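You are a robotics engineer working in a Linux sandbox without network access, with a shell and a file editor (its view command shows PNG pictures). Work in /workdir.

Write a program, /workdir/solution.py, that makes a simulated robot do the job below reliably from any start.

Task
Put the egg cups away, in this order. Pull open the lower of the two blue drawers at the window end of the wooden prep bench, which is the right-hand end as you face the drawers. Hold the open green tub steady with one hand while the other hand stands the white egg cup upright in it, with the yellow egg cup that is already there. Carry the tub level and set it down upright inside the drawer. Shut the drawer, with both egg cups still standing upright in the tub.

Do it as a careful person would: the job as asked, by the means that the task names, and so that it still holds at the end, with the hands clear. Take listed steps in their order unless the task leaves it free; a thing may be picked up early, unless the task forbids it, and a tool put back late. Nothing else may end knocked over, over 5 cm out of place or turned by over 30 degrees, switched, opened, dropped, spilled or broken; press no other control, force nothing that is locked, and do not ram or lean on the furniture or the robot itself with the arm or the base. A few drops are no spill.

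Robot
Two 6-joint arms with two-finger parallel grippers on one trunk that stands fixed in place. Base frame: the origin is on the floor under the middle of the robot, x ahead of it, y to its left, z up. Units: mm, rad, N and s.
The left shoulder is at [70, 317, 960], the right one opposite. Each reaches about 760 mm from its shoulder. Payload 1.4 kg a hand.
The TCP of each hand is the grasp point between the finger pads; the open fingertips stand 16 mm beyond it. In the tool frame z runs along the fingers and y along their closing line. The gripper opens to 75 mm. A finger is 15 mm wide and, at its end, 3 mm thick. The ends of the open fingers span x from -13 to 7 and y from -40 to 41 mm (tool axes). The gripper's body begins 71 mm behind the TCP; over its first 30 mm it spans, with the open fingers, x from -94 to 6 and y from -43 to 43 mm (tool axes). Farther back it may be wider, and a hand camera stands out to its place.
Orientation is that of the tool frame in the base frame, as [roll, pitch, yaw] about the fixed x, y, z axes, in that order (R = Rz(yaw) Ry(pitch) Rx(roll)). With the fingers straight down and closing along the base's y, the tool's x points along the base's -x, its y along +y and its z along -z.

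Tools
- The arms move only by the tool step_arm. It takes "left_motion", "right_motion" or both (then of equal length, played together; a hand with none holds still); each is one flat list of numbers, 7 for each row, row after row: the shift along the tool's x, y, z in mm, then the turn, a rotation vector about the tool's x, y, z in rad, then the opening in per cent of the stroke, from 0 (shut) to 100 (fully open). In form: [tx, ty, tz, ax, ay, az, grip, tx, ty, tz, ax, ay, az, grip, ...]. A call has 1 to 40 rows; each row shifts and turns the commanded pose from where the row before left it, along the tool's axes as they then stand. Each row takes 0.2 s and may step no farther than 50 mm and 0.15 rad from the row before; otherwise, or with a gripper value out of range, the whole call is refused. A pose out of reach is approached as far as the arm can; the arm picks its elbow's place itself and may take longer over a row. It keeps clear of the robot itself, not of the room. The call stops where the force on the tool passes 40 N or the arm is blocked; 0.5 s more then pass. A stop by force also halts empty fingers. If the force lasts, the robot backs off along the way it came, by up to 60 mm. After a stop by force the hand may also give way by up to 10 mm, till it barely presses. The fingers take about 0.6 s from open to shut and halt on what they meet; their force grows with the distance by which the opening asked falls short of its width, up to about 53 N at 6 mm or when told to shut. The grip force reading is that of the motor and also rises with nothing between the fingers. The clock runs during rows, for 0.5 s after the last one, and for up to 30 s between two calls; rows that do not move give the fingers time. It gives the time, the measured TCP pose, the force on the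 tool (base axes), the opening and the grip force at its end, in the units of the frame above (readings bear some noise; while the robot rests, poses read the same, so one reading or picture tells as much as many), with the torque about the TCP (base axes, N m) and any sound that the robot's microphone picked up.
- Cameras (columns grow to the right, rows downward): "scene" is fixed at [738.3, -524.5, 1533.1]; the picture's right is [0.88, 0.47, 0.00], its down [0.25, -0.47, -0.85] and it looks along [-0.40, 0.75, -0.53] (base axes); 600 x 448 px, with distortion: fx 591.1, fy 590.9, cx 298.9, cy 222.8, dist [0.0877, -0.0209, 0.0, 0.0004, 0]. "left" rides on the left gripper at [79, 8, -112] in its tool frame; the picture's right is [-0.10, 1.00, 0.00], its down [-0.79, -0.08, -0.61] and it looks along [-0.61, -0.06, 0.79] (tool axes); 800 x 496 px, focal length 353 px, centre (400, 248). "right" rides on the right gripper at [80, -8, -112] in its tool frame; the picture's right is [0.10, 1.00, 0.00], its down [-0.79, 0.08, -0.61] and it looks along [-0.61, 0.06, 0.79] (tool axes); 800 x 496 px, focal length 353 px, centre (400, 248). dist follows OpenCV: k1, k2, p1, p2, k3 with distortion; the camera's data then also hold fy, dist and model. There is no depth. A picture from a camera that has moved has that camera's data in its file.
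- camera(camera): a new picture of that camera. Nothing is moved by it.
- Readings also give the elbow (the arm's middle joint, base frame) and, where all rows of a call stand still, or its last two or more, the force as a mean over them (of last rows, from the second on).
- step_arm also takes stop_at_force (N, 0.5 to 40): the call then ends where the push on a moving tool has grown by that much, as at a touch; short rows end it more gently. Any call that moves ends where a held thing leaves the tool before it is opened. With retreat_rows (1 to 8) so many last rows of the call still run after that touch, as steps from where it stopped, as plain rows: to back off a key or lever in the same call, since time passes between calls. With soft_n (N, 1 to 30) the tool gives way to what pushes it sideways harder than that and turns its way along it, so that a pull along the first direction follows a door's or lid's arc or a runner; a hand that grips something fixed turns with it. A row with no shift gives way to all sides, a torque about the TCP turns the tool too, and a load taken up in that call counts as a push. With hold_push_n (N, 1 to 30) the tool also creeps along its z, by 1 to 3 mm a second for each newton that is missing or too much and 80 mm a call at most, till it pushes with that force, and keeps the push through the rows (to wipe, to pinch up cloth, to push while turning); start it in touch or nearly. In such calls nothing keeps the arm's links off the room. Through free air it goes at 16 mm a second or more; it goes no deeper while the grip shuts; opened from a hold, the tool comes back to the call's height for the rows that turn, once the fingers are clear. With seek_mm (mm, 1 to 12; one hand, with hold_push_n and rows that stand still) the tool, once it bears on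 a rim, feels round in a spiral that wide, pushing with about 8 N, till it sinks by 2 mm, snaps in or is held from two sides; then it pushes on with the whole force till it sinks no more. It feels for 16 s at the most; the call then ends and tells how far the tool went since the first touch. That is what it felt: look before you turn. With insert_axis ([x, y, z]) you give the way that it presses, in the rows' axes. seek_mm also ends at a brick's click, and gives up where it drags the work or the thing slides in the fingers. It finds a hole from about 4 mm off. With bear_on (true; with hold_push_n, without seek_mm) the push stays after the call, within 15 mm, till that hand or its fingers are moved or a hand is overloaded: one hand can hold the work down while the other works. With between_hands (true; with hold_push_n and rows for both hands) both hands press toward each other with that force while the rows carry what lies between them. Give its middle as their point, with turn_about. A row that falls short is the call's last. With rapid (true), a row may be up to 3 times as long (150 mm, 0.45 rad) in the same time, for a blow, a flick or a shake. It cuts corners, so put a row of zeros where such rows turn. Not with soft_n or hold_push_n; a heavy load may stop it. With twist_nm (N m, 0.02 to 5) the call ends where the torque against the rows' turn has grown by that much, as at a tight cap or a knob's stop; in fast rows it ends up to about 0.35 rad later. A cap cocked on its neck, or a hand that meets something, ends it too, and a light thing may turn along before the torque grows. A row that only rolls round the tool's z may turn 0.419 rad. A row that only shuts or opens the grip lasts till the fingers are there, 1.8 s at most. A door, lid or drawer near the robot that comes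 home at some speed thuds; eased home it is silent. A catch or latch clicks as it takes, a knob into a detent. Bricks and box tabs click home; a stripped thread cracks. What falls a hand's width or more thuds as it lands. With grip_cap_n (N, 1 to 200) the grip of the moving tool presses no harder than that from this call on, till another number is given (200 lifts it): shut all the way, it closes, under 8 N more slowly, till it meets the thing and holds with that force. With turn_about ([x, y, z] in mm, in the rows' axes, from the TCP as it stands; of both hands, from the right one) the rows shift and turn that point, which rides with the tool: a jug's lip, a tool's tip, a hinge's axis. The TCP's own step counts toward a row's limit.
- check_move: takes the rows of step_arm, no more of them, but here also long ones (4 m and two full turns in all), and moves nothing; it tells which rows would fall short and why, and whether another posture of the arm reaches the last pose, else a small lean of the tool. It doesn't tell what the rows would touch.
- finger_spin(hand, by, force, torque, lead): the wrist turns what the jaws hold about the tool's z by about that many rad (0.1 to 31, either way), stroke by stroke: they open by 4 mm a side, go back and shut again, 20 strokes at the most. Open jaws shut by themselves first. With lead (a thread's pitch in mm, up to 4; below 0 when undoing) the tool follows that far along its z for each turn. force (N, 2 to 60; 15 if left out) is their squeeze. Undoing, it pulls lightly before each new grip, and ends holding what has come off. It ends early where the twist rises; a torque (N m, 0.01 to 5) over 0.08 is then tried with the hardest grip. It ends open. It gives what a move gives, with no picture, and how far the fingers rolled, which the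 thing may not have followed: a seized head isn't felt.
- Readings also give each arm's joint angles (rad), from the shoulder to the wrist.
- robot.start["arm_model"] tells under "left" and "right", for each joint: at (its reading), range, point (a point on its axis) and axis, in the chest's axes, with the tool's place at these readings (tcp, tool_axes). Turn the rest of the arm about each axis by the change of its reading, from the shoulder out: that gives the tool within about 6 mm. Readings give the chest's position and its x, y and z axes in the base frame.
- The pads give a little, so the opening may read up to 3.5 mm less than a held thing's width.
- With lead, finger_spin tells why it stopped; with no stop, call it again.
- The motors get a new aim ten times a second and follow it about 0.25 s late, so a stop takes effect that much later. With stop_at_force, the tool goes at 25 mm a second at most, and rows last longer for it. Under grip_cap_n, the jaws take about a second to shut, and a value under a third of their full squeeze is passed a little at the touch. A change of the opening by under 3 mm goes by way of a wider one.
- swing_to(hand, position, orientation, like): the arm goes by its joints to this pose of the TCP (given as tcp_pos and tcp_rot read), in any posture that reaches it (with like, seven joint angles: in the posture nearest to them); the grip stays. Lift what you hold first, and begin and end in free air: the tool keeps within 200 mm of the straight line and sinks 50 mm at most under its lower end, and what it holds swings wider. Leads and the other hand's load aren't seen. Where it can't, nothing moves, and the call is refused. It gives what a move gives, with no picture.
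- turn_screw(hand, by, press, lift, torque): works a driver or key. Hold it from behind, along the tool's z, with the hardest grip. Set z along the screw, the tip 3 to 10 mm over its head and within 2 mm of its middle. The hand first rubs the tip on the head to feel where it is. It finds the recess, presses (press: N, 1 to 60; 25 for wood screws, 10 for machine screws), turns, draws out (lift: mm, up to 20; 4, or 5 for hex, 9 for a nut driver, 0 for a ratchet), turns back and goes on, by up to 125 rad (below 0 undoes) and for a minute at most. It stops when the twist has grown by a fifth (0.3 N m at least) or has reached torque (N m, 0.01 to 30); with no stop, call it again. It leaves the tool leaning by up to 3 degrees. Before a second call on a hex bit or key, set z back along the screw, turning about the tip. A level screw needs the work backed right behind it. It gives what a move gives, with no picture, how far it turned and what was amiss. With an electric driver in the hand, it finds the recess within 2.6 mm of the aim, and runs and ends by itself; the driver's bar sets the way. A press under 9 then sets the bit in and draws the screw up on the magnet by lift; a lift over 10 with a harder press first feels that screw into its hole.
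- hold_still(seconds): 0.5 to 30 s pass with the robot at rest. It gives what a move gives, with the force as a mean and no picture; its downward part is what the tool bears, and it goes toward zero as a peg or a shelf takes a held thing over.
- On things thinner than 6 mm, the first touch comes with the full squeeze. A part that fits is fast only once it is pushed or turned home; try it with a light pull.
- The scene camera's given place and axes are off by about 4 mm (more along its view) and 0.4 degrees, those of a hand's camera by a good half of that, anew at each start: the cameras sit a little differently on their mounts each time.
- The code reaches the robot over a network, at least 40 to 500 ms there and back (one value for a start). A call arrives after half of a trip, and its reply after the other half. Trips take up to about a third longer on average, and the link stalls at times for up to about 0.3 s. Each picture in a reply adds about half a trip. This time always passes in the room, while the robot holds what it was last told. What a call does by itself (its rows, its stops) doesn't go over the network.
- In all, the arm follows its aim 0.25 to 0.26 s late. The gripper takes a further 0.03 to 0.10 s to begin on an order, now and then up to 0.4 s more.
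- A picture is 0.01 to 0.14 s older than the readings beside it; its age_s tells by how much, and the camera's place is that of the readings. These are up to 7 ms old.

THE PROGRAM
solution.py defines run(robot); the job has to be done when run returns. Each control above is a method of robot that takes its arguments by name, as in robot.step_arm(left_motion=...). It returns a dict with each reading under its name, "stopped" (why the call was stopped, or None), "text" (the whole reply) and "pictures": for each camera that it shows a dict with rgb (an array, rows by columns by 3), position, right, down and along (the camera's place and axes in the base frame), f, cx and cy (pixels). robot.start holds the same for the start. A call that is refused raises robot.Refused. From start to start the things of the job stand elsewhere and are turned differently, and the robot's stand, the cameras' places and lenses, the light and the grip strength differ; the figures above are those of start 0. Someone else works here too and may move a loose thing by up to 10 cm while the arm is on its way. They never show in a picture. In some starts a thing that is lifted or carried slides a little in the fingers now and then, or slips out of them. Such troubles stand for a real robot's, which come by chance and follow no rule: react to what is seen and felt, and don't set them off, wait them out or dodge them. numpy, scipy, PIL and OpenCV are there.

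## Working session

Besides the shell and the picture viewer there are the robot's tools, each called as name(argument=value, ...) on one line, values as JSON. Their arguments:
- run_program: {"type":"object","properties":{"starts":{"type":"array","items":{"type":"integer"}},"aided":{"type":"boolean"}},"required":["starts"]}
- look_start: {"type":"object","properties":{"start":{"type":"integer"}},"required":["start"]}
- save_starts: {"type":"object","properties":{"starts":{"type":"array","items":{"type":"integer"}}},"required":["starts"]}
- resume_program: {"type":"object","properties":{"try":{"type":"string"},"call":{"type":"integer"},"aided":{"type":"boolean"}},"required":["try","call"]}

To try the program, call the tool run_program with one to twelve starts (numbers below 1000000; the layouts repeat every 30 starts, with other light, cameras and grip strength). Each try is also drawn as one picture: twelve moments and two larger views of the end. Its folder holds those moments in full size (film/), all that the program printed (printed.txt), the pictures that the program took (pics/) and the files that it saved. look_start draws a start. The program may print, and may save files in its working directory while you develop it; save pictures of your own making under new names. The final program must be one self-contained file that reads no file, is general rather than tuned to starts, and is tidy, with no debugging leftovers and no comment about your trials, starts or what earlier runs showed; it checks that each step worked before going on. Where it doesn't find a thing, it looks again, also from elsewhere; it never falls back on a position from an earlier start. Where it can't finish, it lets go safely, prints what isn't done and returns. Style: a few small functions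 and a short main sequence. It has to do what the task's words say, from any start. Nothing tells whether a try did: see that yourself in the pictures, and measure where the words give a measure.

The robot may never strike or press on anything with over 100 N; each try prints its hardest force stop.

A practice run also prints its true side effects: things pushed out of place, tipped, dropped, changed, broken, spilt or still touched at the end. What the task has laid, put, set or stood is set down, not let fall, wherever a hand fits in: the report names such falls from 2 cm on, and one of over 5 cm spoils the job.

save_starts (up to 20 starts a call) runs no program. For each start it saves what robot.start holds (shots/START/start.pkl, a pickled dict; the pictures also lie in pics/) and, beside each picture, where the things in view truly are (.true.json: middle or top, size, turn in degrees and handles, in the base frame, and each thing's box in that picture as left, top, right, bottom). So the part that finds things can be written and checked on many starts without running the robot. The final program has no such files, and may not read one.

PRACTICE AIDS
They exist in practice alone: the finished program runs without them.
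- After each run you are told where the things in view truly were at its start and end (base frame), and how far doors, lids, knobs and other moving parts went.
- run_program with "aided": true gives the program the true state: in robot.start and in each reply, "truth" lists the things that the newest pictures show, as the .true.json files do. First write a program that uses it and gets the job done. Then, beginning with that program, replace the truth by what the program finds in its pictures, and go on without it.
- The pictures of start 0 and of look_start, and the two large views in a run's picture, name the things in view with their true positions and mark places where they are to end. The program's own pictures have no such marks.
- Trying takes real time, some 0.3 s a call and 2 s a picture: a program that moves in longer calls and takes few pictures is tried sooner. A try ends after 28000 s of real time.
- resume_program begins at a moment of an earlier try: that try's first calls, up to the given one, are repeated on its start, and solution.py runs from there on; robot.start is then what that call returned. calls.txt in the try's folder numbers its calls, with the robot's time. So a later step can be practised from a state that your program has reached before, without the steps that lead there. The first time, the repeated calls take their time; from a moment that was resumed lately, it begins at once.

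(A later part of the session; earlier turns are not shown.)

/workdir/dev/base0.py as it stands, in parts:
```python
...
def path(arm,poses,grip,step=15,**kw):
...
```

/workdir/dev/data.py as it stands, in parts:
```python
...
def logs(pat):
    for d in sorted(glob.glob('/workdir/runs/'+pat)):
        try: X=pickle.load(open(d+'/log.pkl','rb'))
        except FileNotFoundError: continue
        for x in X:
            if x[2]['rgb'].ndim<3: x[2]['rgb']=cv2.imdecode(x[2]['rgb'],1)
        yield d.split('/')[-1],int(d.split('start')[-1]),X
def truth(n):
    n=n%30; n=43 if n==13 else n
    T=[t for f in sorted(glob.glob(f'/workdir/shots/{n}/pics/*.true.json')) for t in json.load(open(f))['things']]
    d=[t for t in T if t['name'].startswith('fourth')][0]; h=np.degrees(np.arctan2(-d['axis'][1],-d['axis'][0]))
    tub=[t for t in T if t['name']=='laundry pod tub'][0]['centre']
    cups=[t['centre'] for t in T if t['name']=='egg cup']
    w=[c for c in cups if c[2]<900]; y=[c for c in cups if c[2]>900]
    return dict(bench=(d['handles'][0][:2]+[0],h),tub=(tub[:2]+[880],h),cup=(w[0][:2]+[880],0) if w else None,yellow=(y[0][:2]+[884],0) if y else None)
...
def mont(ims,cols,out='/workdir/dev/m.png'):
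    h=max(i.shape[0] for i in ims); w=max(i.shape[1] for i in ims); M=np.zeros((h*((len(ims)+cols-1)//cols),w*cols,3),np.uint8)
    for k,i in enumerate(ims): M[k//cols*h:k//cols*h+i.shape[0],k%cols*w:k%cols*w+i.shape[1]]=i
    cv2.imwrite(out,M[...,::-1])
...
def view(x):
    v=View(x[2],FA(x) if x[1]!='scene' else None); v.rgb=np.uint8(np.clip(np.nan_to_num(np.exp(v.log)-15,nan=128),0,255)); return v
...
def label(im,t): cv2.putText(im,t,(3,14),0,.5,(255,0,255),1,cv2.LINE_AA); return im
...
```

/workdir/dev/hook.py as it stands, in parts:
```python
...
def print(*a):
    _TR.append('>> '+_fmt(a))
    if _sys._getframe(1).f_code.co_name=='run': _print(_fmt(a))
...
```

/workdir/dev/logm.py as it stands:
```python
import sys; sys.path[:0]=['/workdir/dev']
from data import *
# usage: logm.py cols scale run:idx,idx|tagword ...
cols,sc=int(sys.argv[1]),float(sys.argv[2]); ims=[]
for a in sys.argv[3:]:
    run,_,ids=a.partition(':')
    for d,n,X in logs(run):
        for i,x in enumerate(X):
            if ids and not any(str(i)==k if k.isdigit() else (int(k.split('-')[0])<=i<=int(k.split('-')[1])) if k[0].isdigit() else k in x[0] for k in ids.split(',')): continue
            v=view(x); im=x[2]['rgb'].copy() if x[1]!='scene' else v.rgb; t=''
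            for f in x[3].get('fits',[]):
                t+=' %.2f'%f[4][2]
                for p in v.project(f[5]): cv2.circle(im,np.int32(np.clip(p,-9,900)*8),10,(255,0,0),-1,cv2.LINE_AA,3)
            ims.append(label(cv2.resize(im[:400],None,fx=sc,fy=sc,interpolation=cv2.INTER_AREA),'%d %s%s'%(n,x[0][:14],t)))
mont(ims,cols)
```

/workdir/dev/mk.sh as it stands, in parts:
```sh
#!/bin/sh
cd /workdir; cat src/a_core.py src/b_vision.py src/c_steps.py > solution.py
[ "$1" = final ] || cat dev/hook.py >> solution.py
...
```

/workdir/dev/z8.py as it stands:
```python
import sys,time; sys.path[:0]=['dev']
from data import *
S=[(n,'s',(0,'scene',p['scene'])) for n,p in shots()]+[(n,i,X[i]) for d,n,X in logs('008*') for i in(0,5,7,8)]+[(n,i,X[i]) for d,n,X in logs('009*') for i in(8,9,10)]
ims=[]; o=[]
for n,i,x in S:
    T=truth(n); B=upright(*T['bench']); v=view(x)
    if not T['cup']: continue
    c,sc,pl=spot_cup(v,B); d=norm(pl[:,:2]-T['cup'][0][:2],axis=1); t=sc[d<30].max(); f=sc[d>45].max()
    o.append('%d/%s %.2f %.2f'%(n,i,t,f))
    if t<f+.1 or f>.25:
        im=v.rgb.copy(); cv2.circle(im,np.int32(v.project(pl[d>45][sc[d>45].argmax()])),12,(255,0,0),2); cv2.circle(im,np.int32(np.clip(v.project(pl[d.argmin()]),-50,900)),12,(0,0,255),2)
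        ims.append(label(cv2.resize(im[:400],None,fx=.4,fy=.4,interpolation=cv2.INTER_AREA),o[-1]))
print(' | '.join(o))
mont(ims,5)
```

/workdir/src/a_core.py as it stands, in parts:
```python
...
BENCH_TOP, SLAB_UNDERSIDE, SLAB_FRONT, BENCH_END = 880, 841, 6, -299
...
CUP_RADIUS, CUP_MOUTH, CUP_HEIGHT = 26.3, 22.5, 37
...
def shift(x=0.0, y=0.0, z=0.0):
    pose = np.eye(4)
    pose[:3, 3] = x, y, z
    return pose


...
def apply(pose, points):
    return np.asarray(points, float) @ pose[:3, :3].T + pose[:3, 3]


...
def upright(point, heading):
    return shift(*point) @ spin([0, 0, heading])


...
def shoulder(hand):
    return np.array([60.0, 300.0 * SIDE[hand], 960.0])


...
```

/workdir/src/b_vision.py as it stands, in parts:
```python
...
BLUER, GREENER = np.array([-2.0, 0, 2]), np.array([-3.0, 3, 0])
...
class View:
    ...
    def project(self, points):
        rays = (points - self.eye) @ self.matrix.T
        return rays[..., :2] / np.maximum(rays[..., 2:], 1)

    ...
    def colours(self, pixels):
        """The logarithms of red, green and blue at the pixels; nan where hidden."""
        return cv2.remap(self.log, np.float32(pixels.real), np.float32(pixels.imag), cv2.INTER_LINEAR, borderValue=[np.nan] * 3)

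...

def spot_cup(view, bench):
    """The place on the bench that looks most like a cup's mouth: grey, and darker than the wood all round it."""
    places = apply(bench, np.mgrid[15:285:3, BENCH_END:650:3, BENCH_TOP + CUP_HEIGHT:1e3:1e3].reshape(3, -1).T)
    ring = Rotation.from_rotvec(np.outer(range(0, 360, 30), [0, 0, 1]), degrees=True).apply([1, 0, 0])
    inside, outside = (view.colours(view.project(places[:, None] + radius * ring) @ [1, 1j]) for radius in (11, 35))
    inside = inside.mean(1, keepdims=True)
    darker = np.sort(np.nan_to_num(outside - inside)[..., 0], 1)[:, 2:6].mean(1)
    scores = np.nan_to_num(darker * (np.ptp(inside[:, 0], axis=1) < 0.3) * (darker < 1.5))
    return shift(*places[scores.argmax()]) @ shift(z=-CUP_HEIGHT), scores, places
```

```bash
cd /workdir && ls runs | tail -20 && cat runs/009_start3/trace.txt | cut -c1-210 && ls runs/009_start3 runs/009_start3/film
```

```text
002_start1
004_start3
005_start3
006_start3
007_start3
008_start30
008_start31
008_start35
008_start37
008_start39
008_start41
008_start44
008_start49
008_start51
008_start52
008_start56
008_start59
009_start3
  #1 3.0 l go<find_bench [ 292  320 1040] lag [2.  0.  0.4] w 74.8 
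  #2 6.1 r go<find_bench [ 292 -320 1040] lag [ 1.8 -0.4  0.4] w 75.1 
  #3 [pic 0 left] egg[673, 224, 898] t0 y132.0 lau[620, -80, 907] t0 y90.0 egg[635, -105, 902] t0 y90.0
   fit bench_model q 0.89 seen [535.9 -96.   -4.8] head 0.2 lean 0.5 d [  15.9 -176.    -4.8]
  #4 [pic 1 right] egg[673, 224, 898] t0 y132.0 lau[620, -80, 907] t0 y90.0 egg[635, -105, 902] t0 y90.0
   fit bench_model q 0.87 seen [516.2 -73.2   3.2] head 0.6 lean 1.7 d [  -3.8 -153.2    3.2]
>> [ 538.1 -101.1    0. ] 0.39
  #5 12.8 r open_drawer [ 438 -101  720] lag [-2.3  0.6  2.1] w 39.9 
  #6 [pic 2 right] egg[673, 224, 898] t0 y132.0 lau[620, -80, 907] t0 y90.0 egg[635, -105, 902] t0 y90.0
   fit bench_model q 0.91 seen [548.4 -89.3  -8.2] head 1.8 lean 0.6 d [10.3 11.8 -8.2]
>> bar 0.91 [10.3 11.8 -8.2]
  #7 16.5 r go<open_drawer [512 -98 664] lag [-0.1  1.9  5.8] w 39.9 
  #8 17.5 r go<open_drawer [512 -98 661] lag [2.5 3.2 6.7] w 39.9 
  #9 [pic 3 right] egg[673, 224, 898] t0 y132.0 lau[620, -80, 907] t0 y90.0 egg[635, -105, 902] t0 y90.0
   fit bench_model q 0.79 seen [ 529.9 -100.7    0.7] head -0.6 lean 1.0 d [-8.2  0.4  0.7]
>> bar 0.79 [-8.2  0.4  0.7]
  #10 20.6 r go<open_drawer [544 -95 632] lag [1.4 2.4 6.9] w 39.9 
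  #11 22.2 r grip<open_drawer [546 -95 632] lag [2.6 2.6 7.6] w 11.7 
>> width 11.70
  #12 29.4 r press<open_drawer [238 -95 636] lag [39.9  4.7 12.2] w 11.3 
  #13 31.4 r press<open_drawer [240 -94 636] lag [5.2 2.9 7.5] w 11.3 
>> end [-305.     2.1  642.5] 11.30
  #14 33.0 r grip<open_drawer [238 -98 630] lag [ 2.9 -0.4  2.3] w 36.6 
  #15 38.6 r go<open_drawer [ 294 -313 1028] lag [-1.  -0.4 -2.5] w 36.6 
  #16 [pic 4 scene] egg[673, 224, 898] t0 y132.0 lau[620, -80, 907] t0 y90.0 egg[635, -105, 902] t0 y90.0
   fit tub_model q 0.99 seen [617.2 -77.3 879.6] head -0.1 lean 0.0 d [-40.9  23.   -0.4]
>> scene tub 0.99 [617.2 -77.3 879.6]
  #17 43.1 r go<pinch_tub<fetch_tub [ 551  -99 1027] lag [-1.  -2.   3.1] w 30.5 
  #18 [pic 5 right] egg[673, 224, 898] t0 y132.0 lau[620, -80, 907] t0 y90.0 egg[635, -105, 902] t0 y90.0
   fit tub_model q 1.00 seen [612.6 -92.  878.9] head -0.5 lean 2.8 d [ -4.5 -14.7  -0.7]
>> tub 1.00 [ -4.5 -14.7  -0.7] 2.79
  #19 45.9 r go<pinch_tub<fetch_tub [ 608 -162  971] lag [-2.7  0.4  4.4] w 30.5 
  #20 [pic 6 right] egg[673, 224, 898] t0 y132.0 lau[620, -80, 907] t0 y90.0 egg[635, -105, 902] t0 y90.0
   fit tub_model q 1.00 seen [621.1 -88.2 879.8] head -1.0 lean 0.2 d [ 0.7 -0.4  0.1]
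>> tub 1.00 [ 0.7 -0.4  0.1] 0.24 pitch 50
  #21 49.3 r go<pinch_tub<fetch_tub [ 624 -165  914] lag [-3.6 -0.3  2.9] w 30.5 
  #22 50.9 r grip<pinch_tub<fetch_tub [ 629 -160  918] lag [0.7 4.9 7.1] w 2.3 
>> width 2.30
  #23 55.2 r go<carry<fetch_tub [508 -79 922] lag [ -0.3  -5.8 -10.2] w 2.2 
  #24 57.0 r go<carry<fetch_tub [507 -70 932] lag [ -2.1  -7.2 -17.4] w 2.2 
  #25 58.0 r go<carry<fetch_tub [507 -69 941] lag [ -3.4  -7.7 -15.7] w 2.2 
  #26 [pic 7 right] egg[673, 224, 898] t0 y132.0 lau[451, -8, 924] t6 y130.0 egg[480, -19, 921] t6 y130.0
  #27 61.5 l go<fetch_cup [ 521  185 1089] lag [-0.5  1.1  2. ] w 74.8 
  #28 [pic 8 left] egg[673, 224, 898] t0 y132.0 lau[451, -8, 924] t6 y130.0 egg[480, -18, 921] t6 y130.0
   fit cup_model q 0.48 seen [671.3 218.5 879.4] head 0.4 lean 0.0 d [-5.  68.6 -0.6]
>> cup 0.48 [671.3 218.4 880. ] [671.3 218.5 879.4]
  #29 64.3 l go<fetch_cup [ 622  217 1005] lag [-3.5 -2.   2.7] w 74.8 
  #30 [pic 9 left] egg[673, 224, 898] t0 y132.0 lau[451, -8, 924] t6 y130.0 egg[480, -18, 921] t6 y130.0
   fit cup_model q 0.55 seen [669.  222.  879.7] head 0.4 lean 0.3 d [-2.3  3.6 -0.3]
>> cup 0.55 [668.3 222.  880. ] [669.  222.  879.7]
  #31 66.6 l go<fetch_cup [682 216 967] lag [-2.2 -2.1  4.2] w 74.8 
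  #32 [pic 10 left] egg[673, 224, 898] t0 y132.0 lau[451, -7, 924] t6 y130.0 egg[480, -18, 921] t6 y130.0
   fit cup_model q 0.86 seen [669.8 221.6 881.6] head 0.4 lean 0.8 d [ 1.4 -0.4  1.6]
>> cup 0.86 [668.6 222.2 880. ] [669.8 221.6 881.6]
  #33 70.2 l go<fetch_cup [676 227 914] lag [-2.5 -0.7  5.4] w 74.8 
  #34 [pic 11 left] egg[673, 224, 898] t0 y132.0 lau[451, -7, 925] t6 y130.0 egg[480, -18, 922] t6 y130.0
  #35 72.9 l grip<fetch_cup [678 226 914] lag [-1.2 -0.8  4.8] w 50.8 
>> width 50.80
  #36 75.3 l go<carry<fetch_cup [639 232 968] lag [ -0.1  -0.7 -10.6] w 50.8 
  #37 76.2 l go<carry<fetch_cup [638 232 982] lag [ -0.5  -1.1 -12.7] w 50.8 
  #38 [pic 12 left] egg[633, 232, 966] t1 y132.0 lau[451, -7, 925] t6 y130.0 egg[480, -17, 922] t6 y130.0
  #39 81.3 l go<carry<stand_cup [ 397   55 1067] lag [ 1.9  0.3 -5.6] w 50.7 
  #40 82.3 l go<carry<stand_cup [ 392   54 1062] lag [-0.1  1.  -3.3] w 50.7 
  #41 [pic 13 left] egg[388, 57, 1047] t0 y101.0 lau[451, -7, 926] t6 y130.0 egg[480, -17, 923] t6 y130.0
   fit tub_model q 0.65 seen [452.8 -23.3 901.4] head 44.3 lean 2.7 d [  4.1 -12.7  -5.2]
   fit cup_in_tub_model q 0.73 seen [467.8 -15.5 905.4] head 44.3 lean 2.7 d [14.8  7.9  0. ]
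>> tub 0.65 [  4.1 -12.7  -5.2] [2.4 1.7 4.1] yellow 0.73 [16.1 -4.7  4.6]
  #42 87.2 l go<carry<stand_cup [435   8 963] lag [0.1 2.4 4. ] w 50.7 
  #43 88.2 l go<carry<stand_cup [434   6 955] lag [-0.5  1.7  3.7] w 50.7 
  #44 [pic 14 left] egg[430, 10, 940] t3 y101.0 lau[451, -6, 926] t6 y130.0 egg[480, -17, 923] t6 y130.0
  #45 90.7 l press<stand_cup [434   5 935] lag [0.8 0.1 7.1] w 50.7 
  #46 91.6 l press<stand_cup [435   4 935] lag [-0.3  0.8  4. ] w 50.7 
>> down [ 3.  -1.1 -6.1]
  #47 93.0 l grip<stand_cup [435   5 935] lag [-0.1  1.4  3.8] w 59.7 
  #48 [pic 15 left] egg[427, 12, 918] t6 y102.0 lau[451, -7, 926] t6 y130.0 egg[480, -17, 923] t6 y130.0
  #49 95.9 l stand_cup [427  10 986] lag [-1.   1.6 -9. ] w 59.7 
  #50 97.7 l go<stand_cup [ 418    7 1051] lag [-0.6  2.8  0.4] w 59.7 
  #51 [pic 16 left] egg[427, 12, 918] t6 y102.0 lau[451, -7, 926] t6 y130.0 egg[480, -17, 923] t6 y130.0
   fit tub_model q 0.72 seen [465.4 -30.2 891.6] head 43.6 lean 2.1 d [12.6 -6.9 -9.8]
   fit cup_in_tub_model q 0.77 seen [478.8 -23.7 895. ] head 43.6 lean 2.1 d [-4.  24.7  0.2]
   fit cup_in_tub_model q 0.90 seen [425.1   3.3 896.7] head 43.6 lean 2.1 d [-13.6   5.3  -0. ]
>> tub 0.72 [1.7 1.5 3.4] 0.77 0.90
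  #52 102.5 l go<stand_cup [ 301  320 1040] lag [ 2.2 -0.4 -0. ] w 59.7 
  #53 109.3 r go<carry<stow_tub [ 465 -190  656] lag [-9.6 -4.6 -4.2] w 2.2 
  #54 110.3 r go<carry<stow_tub [ 474 -193  646] lag [-7.6 -4.8 -3.1] w 2.2 
  #55 [pic 17 right] egg[462, -80, 628] t4 y63.0 lau[469, -111, 635] t4 y91.0 egg[484, -136, 632] t4 y90.0
  #56 113.0 r press<stow_tub [ 487 -184  631] lag [ 7.8  4.5 12.6] w 2.2 
  #57 115.2 r press<stow_tub [ 490 -182  631] lag [-4.7 -2.5 -3.1] w 2.2 
>> down [19.1 13.2  5.6]
  #58 116.7 r grip<stow_tub [ 490 -181  632] lag [-4.5 -2.  -3. ] w 24.5 
  #59 119.7 r stow_tub [ 495 -180  732] lag [ 0.2 -0.8 -3. ] w 24.5 
  #60 122.1 r go<stow_tub [ 429 -124  764] lag [-1.6 -4.5 -4.9] w 24.5 
  #61 [pic 18 right] egg[476, -68, 620] t0 y64.0 lau[483, -99, 625] t0 y92.0 egg[499, -124, 620] t0 y91.0
   fit tub_model q 1.00 seen [ 471.1 -107.   601. ] head 2.2 lean 2.4 d [6.4 9.6 3. ]
   fit cup_in_tub_model q 0.99 seen [ 487.  -131.9  605.9] head 2.2 lean 2.4 d [14.8 -0.   0.5]
   fit cup_in_tub_model q 0.99 seen [463.9 -76.2 604.7] head 2.2 lean 2.4 d [-5.8 -8.2  0.3]
>> tub 1.00 [6.4 9.6 3. ] 0.99 0.99
  #62 127.4 r go<stow_tub [ 299 -309 1034] lag [-0.2 -0.1 -3.8] w 24.5 
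  #63 132.8 r go<shut_drawer [235 -95 681] lag [-3.2 -1.3  1.4] w 38.3 
  #64 133.8 r go<shut_drawer [240 -93 676] lag [-1.4 -0.3  1.3] w 38.3 
  #65 [pic 19 right] egg[476, -68, 620] t0 y64.0 lau[483, -99, 625] t0 y92.0 egg[499, -124, 620] t0 y91.0
  #66 136.1 r go<shut_drawer [239 -95 636] lag [-3.  -0.7  1.9] w 38.3 
  #67 137.7 r grip<shut_drawer [242 -94 636] lag [-0.   0.3  1.7] w 11.2 
>> width 11.20
  #68 146.8 r press<shut_drawer [550 -95 628] lag [-16.5   0.   -1.7] w 11.2  heard: click
  #69 147.8 r press<shut_drawer [551 -95 628] lag [-19.7  -0.3  -1.7] w 11.2 
  #70 149.6 r press<shut_drawer [550 -94 628] lag [-1.   0.9  2.2] w 11.2 
>> end [  4.3   0.1 635.1] 11.20
  #71 152.1 r grip<shut_drawer [550 -94 628] lag [-1.2  1.3  2.4] w 36.1 
  #72 154.4 r go<shut_drawer [466 -92 705] lag [-0.1 -0.9 -5.6] w 36.1 
  #73 [pic 20 right] egg[774, -68, 620] t0 y64.0 lau[781, -99, 625] t0 y92.0 egg[797, -124, 620] t0 y91.0
   fit bench_model q 0.90 seen [ 509.1 -101.     0.3] head -0.4 lean 2.6 d [-29.    0.1   0.3]
>> shut 0.90
  #74 159.8 r go<shut_drawer [ 296 -311 1035] lag [-1.5  1.2 -4.1] w 36.1 
runs/009_start3:
calls.txt
film
film.png
log.pkl
pics
printed.txt
solution.py
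trace.txt

runs/009_start3/film:
00_0s.png
01_13s.png
02_29s.png
03_39s.png
04_55s.png
05_67s.png
06_81s.png
07_93s.png
08_109s.png
09_122s.png
10_147s.png
11_160s.png
```

View /workdir/start0/pics/000_scene.png

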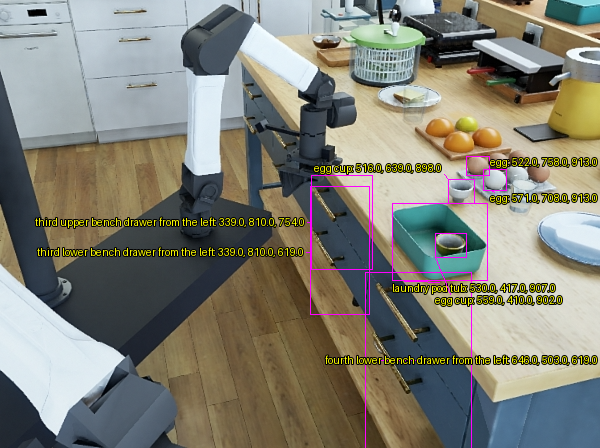

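View /workdir/runs/009_start3/film.png

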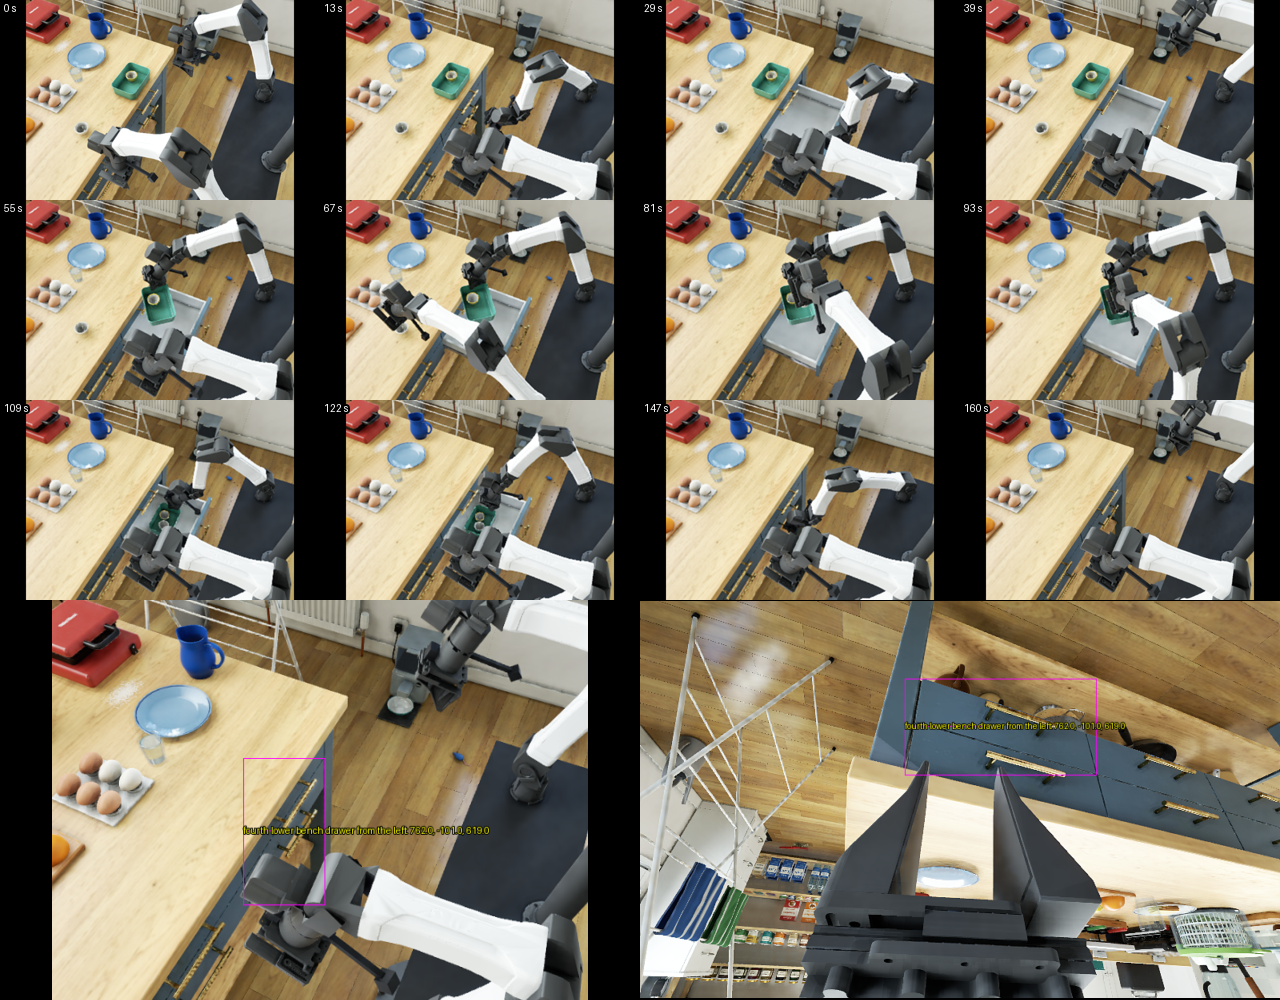

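```bash
cd /workdir && cat > dev/lay.py <<'E'
import sys; sys.path[:0]=['dev']
from data import *
for n in range(30):
    T=truth(n); B=upright(*T['bench']); c=T['cup'][0] if T['cup'] else None
    print(n,T['bench'][0][:2],round(T['bench'][1]),'tub',T['tub'][0][:2],'cup',c and c[:2],c and apply(inv(B),c)[:2].round(),c and round(norm((np.array(c)-shoulder('left'))[:2])),c and round(norm((np.array(c)-shoulder('right'))[:2])))
E
python dev/lay.py; python - <<'E'
import json,glob
T=json.load(open(sorted(glob.glob('/workdir/shots/3/pics/*scene*.true.json'))[0]))
for t in T['things']: print({k:v for k,v in t.items() if k!='box'})
E
```

```text
0 [490.0, 347.0] 45 tub [530.0, 417.0] cup [516.0, 639.0] [225. 188.] 568 1044
1 [492.0, -151.0] 0 tub [570.0, -130.0] cup [534.0, 141.0] [ 42. 292.] 500 647
2 [542.0, -101.0] 0 tub [620.0, -80.0] cup [638.0, 166.0] [ 96. 267.] 593 742
3 [542.0, -101.0] 0 tub [620.0, -80.0] cup [673.0, 224.0] [131. 325.] 618 806
4 [542.0, -51.0] 0 tub [620.0, -30.0] cup [579.0, 291.0] [ 37. 342.] 519 787
5 [455.0, 312.0] 45 tub [495.0, 382.0] cup [447.0, 564.0] [173. 184.] 468 947
6 [542.0, -101.0] 0 tub [620.0, -80.0] cup [681.0, 197.0] [139. 298.] 629 795
7 [592.0, -101.0] 0 tub [670.0, -80.0] cup [635.0, 224.0] [ 43. 325.] 580 778
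8 [592.0, -51.0] 0 tub [670.0, -30.0] cup [687.0, 271.0] [ 95. 322.] 628 848
9 [492.0, -101.0] 0 tub [570.0, -80.0] cup [601.0, 160.0] [109. 261.] 559 710
10 [542.0, -151.0] 0 tub [620.0, -130.0] cup [698.0, 172.0] [156. 323.] 651 794
11 [525.0, 312.0] 45 tub [566.0, 382.0] cup [458.0, 583.0] [144. 239.] 488 969
12 [542.0, -51.0] 0 tub [620.0, -30.0] cup [627.0, 179.0] [ 85. 230.] 580 742
13 [455.0, 383.0] 45 tub [495.0, 453.0] cup [486.0, 626.0] [194. 150.] 536 1019
14 [419.0, 347.0] 45 tub [460.0, 417.0] cup [477.0, 556.0] [189. 107.] 489 952
15 [542.0, -101.0] 0 tub [620.0, -80.0] cup [672.0, 160.0] [130. 261.] 628 766
16 [542.0, -151.0] 0 tub [620.0, -130.0] cup [646.0, 137.0] [104. 288.] 608 731
17 [492.0, -51.0] 0 tub [570.0, -30.0] cup [531.0, 168.0] [ 39. 219.] 489 664
18 [592.0, -101.0] 0 tub [670.0, -80.0] cup [710.0, 184.0] [118. 285.] 660 810
19 [542.0, -51.0] 0 tub [620.0, -30.0] cup [742.0, 108.0] [200. 159.] 709 795
20 [542.0, -151.0] 0 tub [620.0, -130.0] cup [690.0, 78.0] [148. 229.] 668 735
21 [542.0, -101.0] 0 tub [620.0, -80.0] cup [764.0, 63.0] [222. 164.] 743 792
22 [492.0, -51.0] 0 tub [570.0, -30.0] cup [678.0, 206.0] [186. 257.] 625 799
23 [542.0, -101.0] 0 tub [620.0, -80.0] cup [607.0, 181.0] [ 65. 282.] 560 728
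24 [542.0, -151.0] 0 tub [620.0, -130.0] cup [612.0, 105.0] [ 70. 256.] 585 685
25 [542.0, -101.0] 0 tub [620.0, -80.0] cup [679.0, 231.0] [137. 332.] 623 816
26 [490.0, 347.0] 45 tub [530.0, 417.0] cup [476.0, 616.0] [180. 200.] 522 1006
27 [492.0, -101.0] 0 tub [570.0, -80.0] cup [545.0, 137.0] [ 53. 238.] 512 653
28 [542.0, -151.0] 0 tub [620.0, -130.0] cup [638.0, 166.0] [ 96. 317.] 593 742
29 [592.0, -151.0] 0 tub [670.0, -130.0] cup [648.0, 78.0] [ 56. 229.] 629 699
{'name': 'fourth lower bench drawer from the left', 'centre': [762.0, -101.0, 619.0], 'handles': [[542.0, -101.0, 638.0]], 'moves': 'slides', 'axis': [-1.0, 0.0, 0.0], 'now': 0.0, 'shut_open': [0.0, 405.0]}
{'name': 'egg cup', 'centre': [673.0, 224.0, 898.0], 'size': [54.0, 51.0, 37.0], 'yaw': 132.0, 'tilt': 0, 'foot_top_z': [880.0, 917.0]}
{'name': 'laundry pod tub', 'centre': [620.0, -80.0, 907.0], 'size': [170.0, 120.0, 55.0], 'yaw': 90.0, 'tilt': 0, 'foot_top_z': [880.0, 935.0]}
{'name': 'pod tub', 'top': [620.0, -80.0, 884.0], 'size': [156.0, 106.0], 'yaw': 90.0}
{'name': 'egg cup', 'centre': [635.0, -105.0, 902.0], 'size': [54.0, 51.0, 37.0], 'yaw': 90.0, 'tilt': 0, 'foot_top_z': [884.0, 921.0]}
{'name': 'third upper bench drawer from the left', 'centre': [763.0, 333.0, 754.0], 'handles': [[542.0, 333.0, 772.0]], 'moves': 'slides', 'axis': [-1.0, 0.0, 0.0], 'now': 0.0, 'shut_open': [0.0, 405.0]}
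{'name': 'fourth upper bench drawer from the left', 'centre': [763.0, -101.0, 754.0], 'handles': [[542.0, -101.0, 772.0]], 'moves': 'slides', 'axis': [-1.0, 0.0, 0.0], 'now': 0.0, 'shut_open': [0.0, 405.0]}
```

```bash
cd /workdir && cat > dev/z9.py <<'E'
import sys,time; sys.path[:0]=['dev']
from data import *
S=[(n,i,X[i]) for d,n,X in logs('008*') for i in(7,)]+[(n,i,X[i]) for d,n,X in logs('009*') for i in(8,9,10)]
ims=[]
for n,i,x in S:
    T=truth(n); B=upright(*T['bench']); v=view(x)
    g=np.mgrid[-20:400:1.75,20:440:1.75,917:918].reshape(3,-1).T
    p=v.project(apply(B,g)).reshape(240,240,2).astype(np.float32)
    im=cv2.remap(v.rgb,p[...,0],p[...,1],cv2.INTER_LINEAR)[::-1,::-1].copy()
    ims.append(label(im,'%d/%d %d'%(n,i,norm(v.eye-np.array(T['cup'][0])))))
mont(ims,5)
E
python dev/z9.py
```

```text
(no output)
```

View /workdir/dev/m.png

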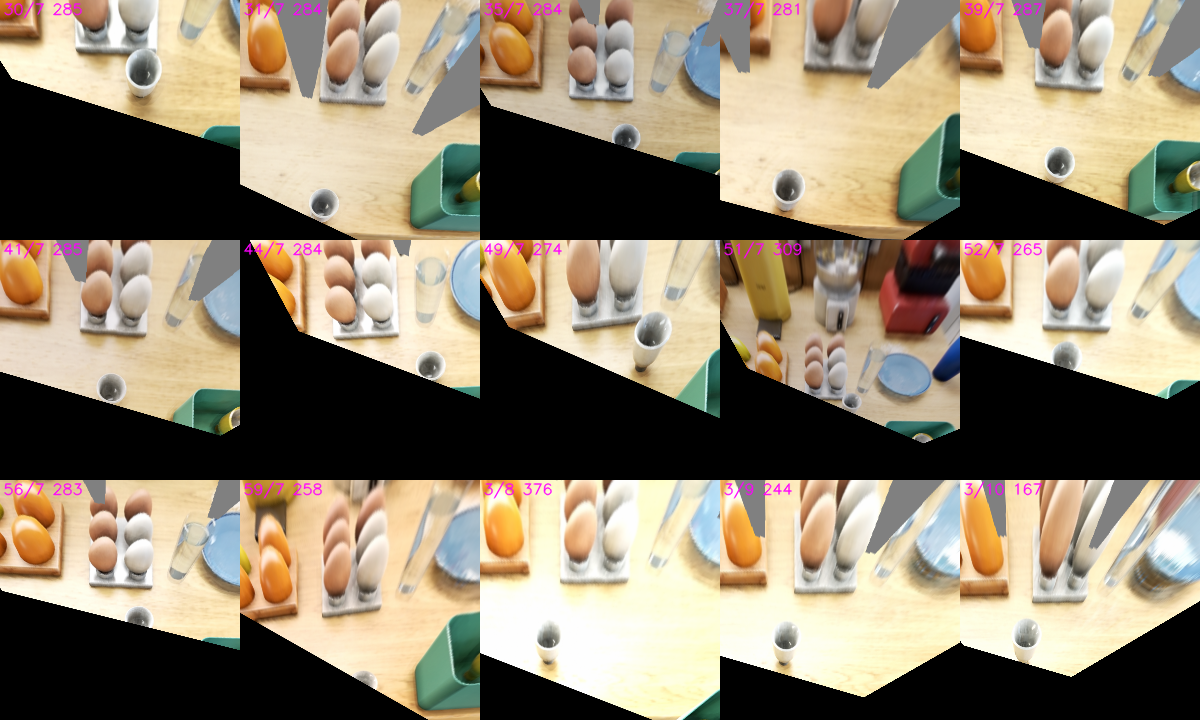

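```bash
cd /workdir && python dev/logm.py 3 0.55 '009*:7,11,12,13,14,16,17,18,19'
```

```text
(no output)
```

View /workdir/dev/m.png

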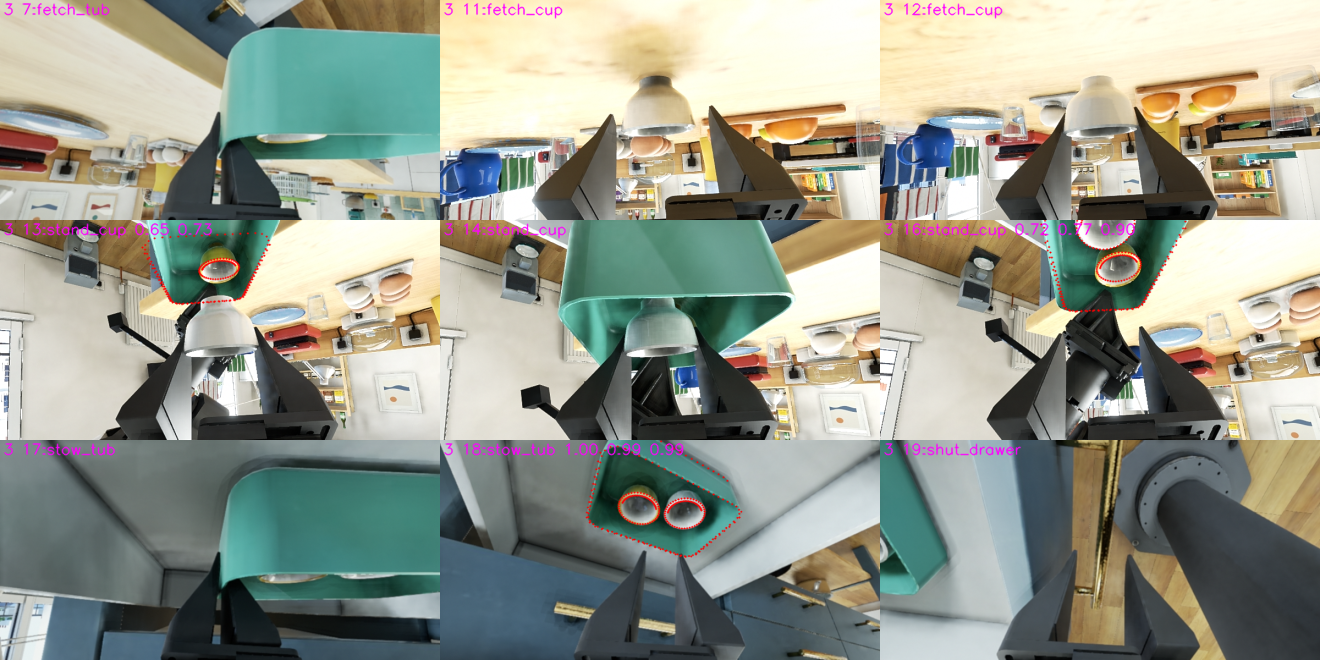

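```bash
cd /workdir && python - <<'E'
import re
s=open('src/b_vision.py').read()
i=s.index('def spot_cup')
s=s[:i]+'''def spot_cup(view, bench):
    """The place on the bench that looks most like a white cup's mouth: a grey hollow, darker than all round it."""
    places = apply(bench, np.mgrid[15:330:3, BENCH_END:650:3, :1].reshape(3, -1).T + [0, 0, BENCH_TOP + CUP_HEIGHT])
    ring = Rotation.from_rotvec(np.outer(range(0, 360, 30), [0, 0, 1]), degrees=True).apply([1, 0, 0])
    inside, rim, around = (view.colours(view.project(places[:, None] + radius * ring) @ [1, 1j]) for radius in (11, 27, 40))
    grey = np.ptp(inside, axis=2).max(1) < 0.33
    wood = np.mean((around @ BLUER < -0.3) | (around[..., 0] > 5.5), 1)
    depth = np.sort(np.nan_to_num(np.minimum(rim, around)[..., 0] - inside[..., 0].mean(1, keepdims=True)), 1)[:, 1:4].mean(1)
    scores = grey * wood * np.minimum(depth, 0.8)
    return shift(*places[scores.argmax()]) @ shift(z=-CUP_HEIGHT), scores, places
'''
open('src/b_vision.py','w').write(s)
E
sed -i 's/if t<f+.1 or f>.25/if t<f+.1 or f>.2/' dev/z8.py; python dev/z8.py
```

```text
Traceback (most recent call last):
  File "/workdir/dev/z8.py", line 8, in <module>
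    c,sc,pl=spot_cup(v,B); d=norm(pl[:,:2]-T['cup'][0][:2],axis=1); t=sc[d<30].max(); f=sc[d>45].max()
            ~~~~~~~~^^^^^
  File "<string>", line 357, in spot_cup
  File "<string>", line 357, in <genexpr>
  File "<string>", line 298, in colours
cv2.error: OpenCV(4.12.0) /io/opencv/modules/imgproc/src/imgwarp.cpp:1713: error: (-215:Assertion failed) dst.cols < SHRT_MAX && dst.rows < SHRT_MAX && src.cols < SHRT_MAX && src.rows < SHRT_MAX in function 'remap'
```

```bash
cd /workdir && sed -i 's/np.mgrid\[15:330:3, BENCH_END:650:3, :1\]/np.mgrid[15:330:3, BENCH_END:600:3, :1]/' src/b_vision.py && time python dev/z8.py
```

```text
0/s 0.04 0.09 | 1/s 0.43 0.18 | 2/s 0.73 0.13 | 3/s 0.68 0.15 | 4/s 0.58 0.50 | 5/s 0.16 0.09 | 6/s 0.61 0.32 | 7/s 0.35 0.29 | 8/s 0.38 0.12 | 9/s 0.29 0.29 | 10/s 0.65 0.13 | 11/s 0.08 0.07 | 12/s 0.53 0.09 | 14/s 0.73 0.13 | 15/s 0.43 0.14 | 16/s 0.36 0.09 | 17/s 0.46 0.06 | 18/s 0.31 0.13 | 19/s 0.23 0.25 | 20/s 0.39 0.10 | 21/s 0.65 0.37 | 22/s 0.64 0.20 | 23/s 0.55 0.28 | 24/s 0.76 0.16 | 25/s 0.41 0.10 | 26/s 0.16 0.07 | 27/s 0.16 0.07 | 28/s 0.65 0.20 | 29/s 0.49 0.11 | 43/s 0.74 0.21 | 30/0 0.28 0.14 | 30/5 0.56 0.09 | 30/7 -0.00 0.52 | 30/8 0.49 0.07 | 31/0 0.30 0.12 | 31/5 0.00 0.13 | 31/7 0.53 0.22 | 31/8 0.69 0.16 | 35/0 0.42 0.16 | 35/5 0.80 0.11 | 35/7 0.19 0.23 | 35/8 0.80 0.06 | 37/0 0.15 0.03 | 37/5 0.00 0.27 | 37/7 0.74 0.05 | 37/8 0.57 0.01 | 39/0 0.56 0.14 | 39/5 0.07 0.16 | 39/7 0.77 0.25 | 39/8 0.72 0.19 | 41/0 0.49 0.15 | 41/5 0.73 0.19 | 41/7 0.24 0.16 | 41/8 0.65 0.17 | 44/0 0.25 0.12 | 44/5 0.61 0.15 | 44/7 0.21 0.22 | 44/8 0.61 0.07 | 49/0 0.61 0.10 | 49/5 0.50 0.15 | 49/7 0.34 0.23 | 49/8 0.44 0.18 | 51/0 0.44 0.19 | 51/5 0.05 0.09 | 51/7 -0.00 0.31 | 51/8 0.28 0.12 | 52/0 0.41 0.08 | 52/5 0.18 0.46 | 52/7 -0.00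 0.23 | 52/8 0.40 0.17 | 56/0 0.36 0.12 | 56/5 0.61 0.25 | 56/7 0.01 0.30 | 56/8 0.47 0.14 | 59/0 0.43 0.08 | 59/5 0.00 0.13 | 59/7 0.03 0.26 | 59/8 0.43 0.23 | 3/8 0.64 0.26 | 3/9 0.63 0.21 | 3/10 0.55 0.26
real	0m40.248s
user	0m35.877s
sys	0m5.009s
```

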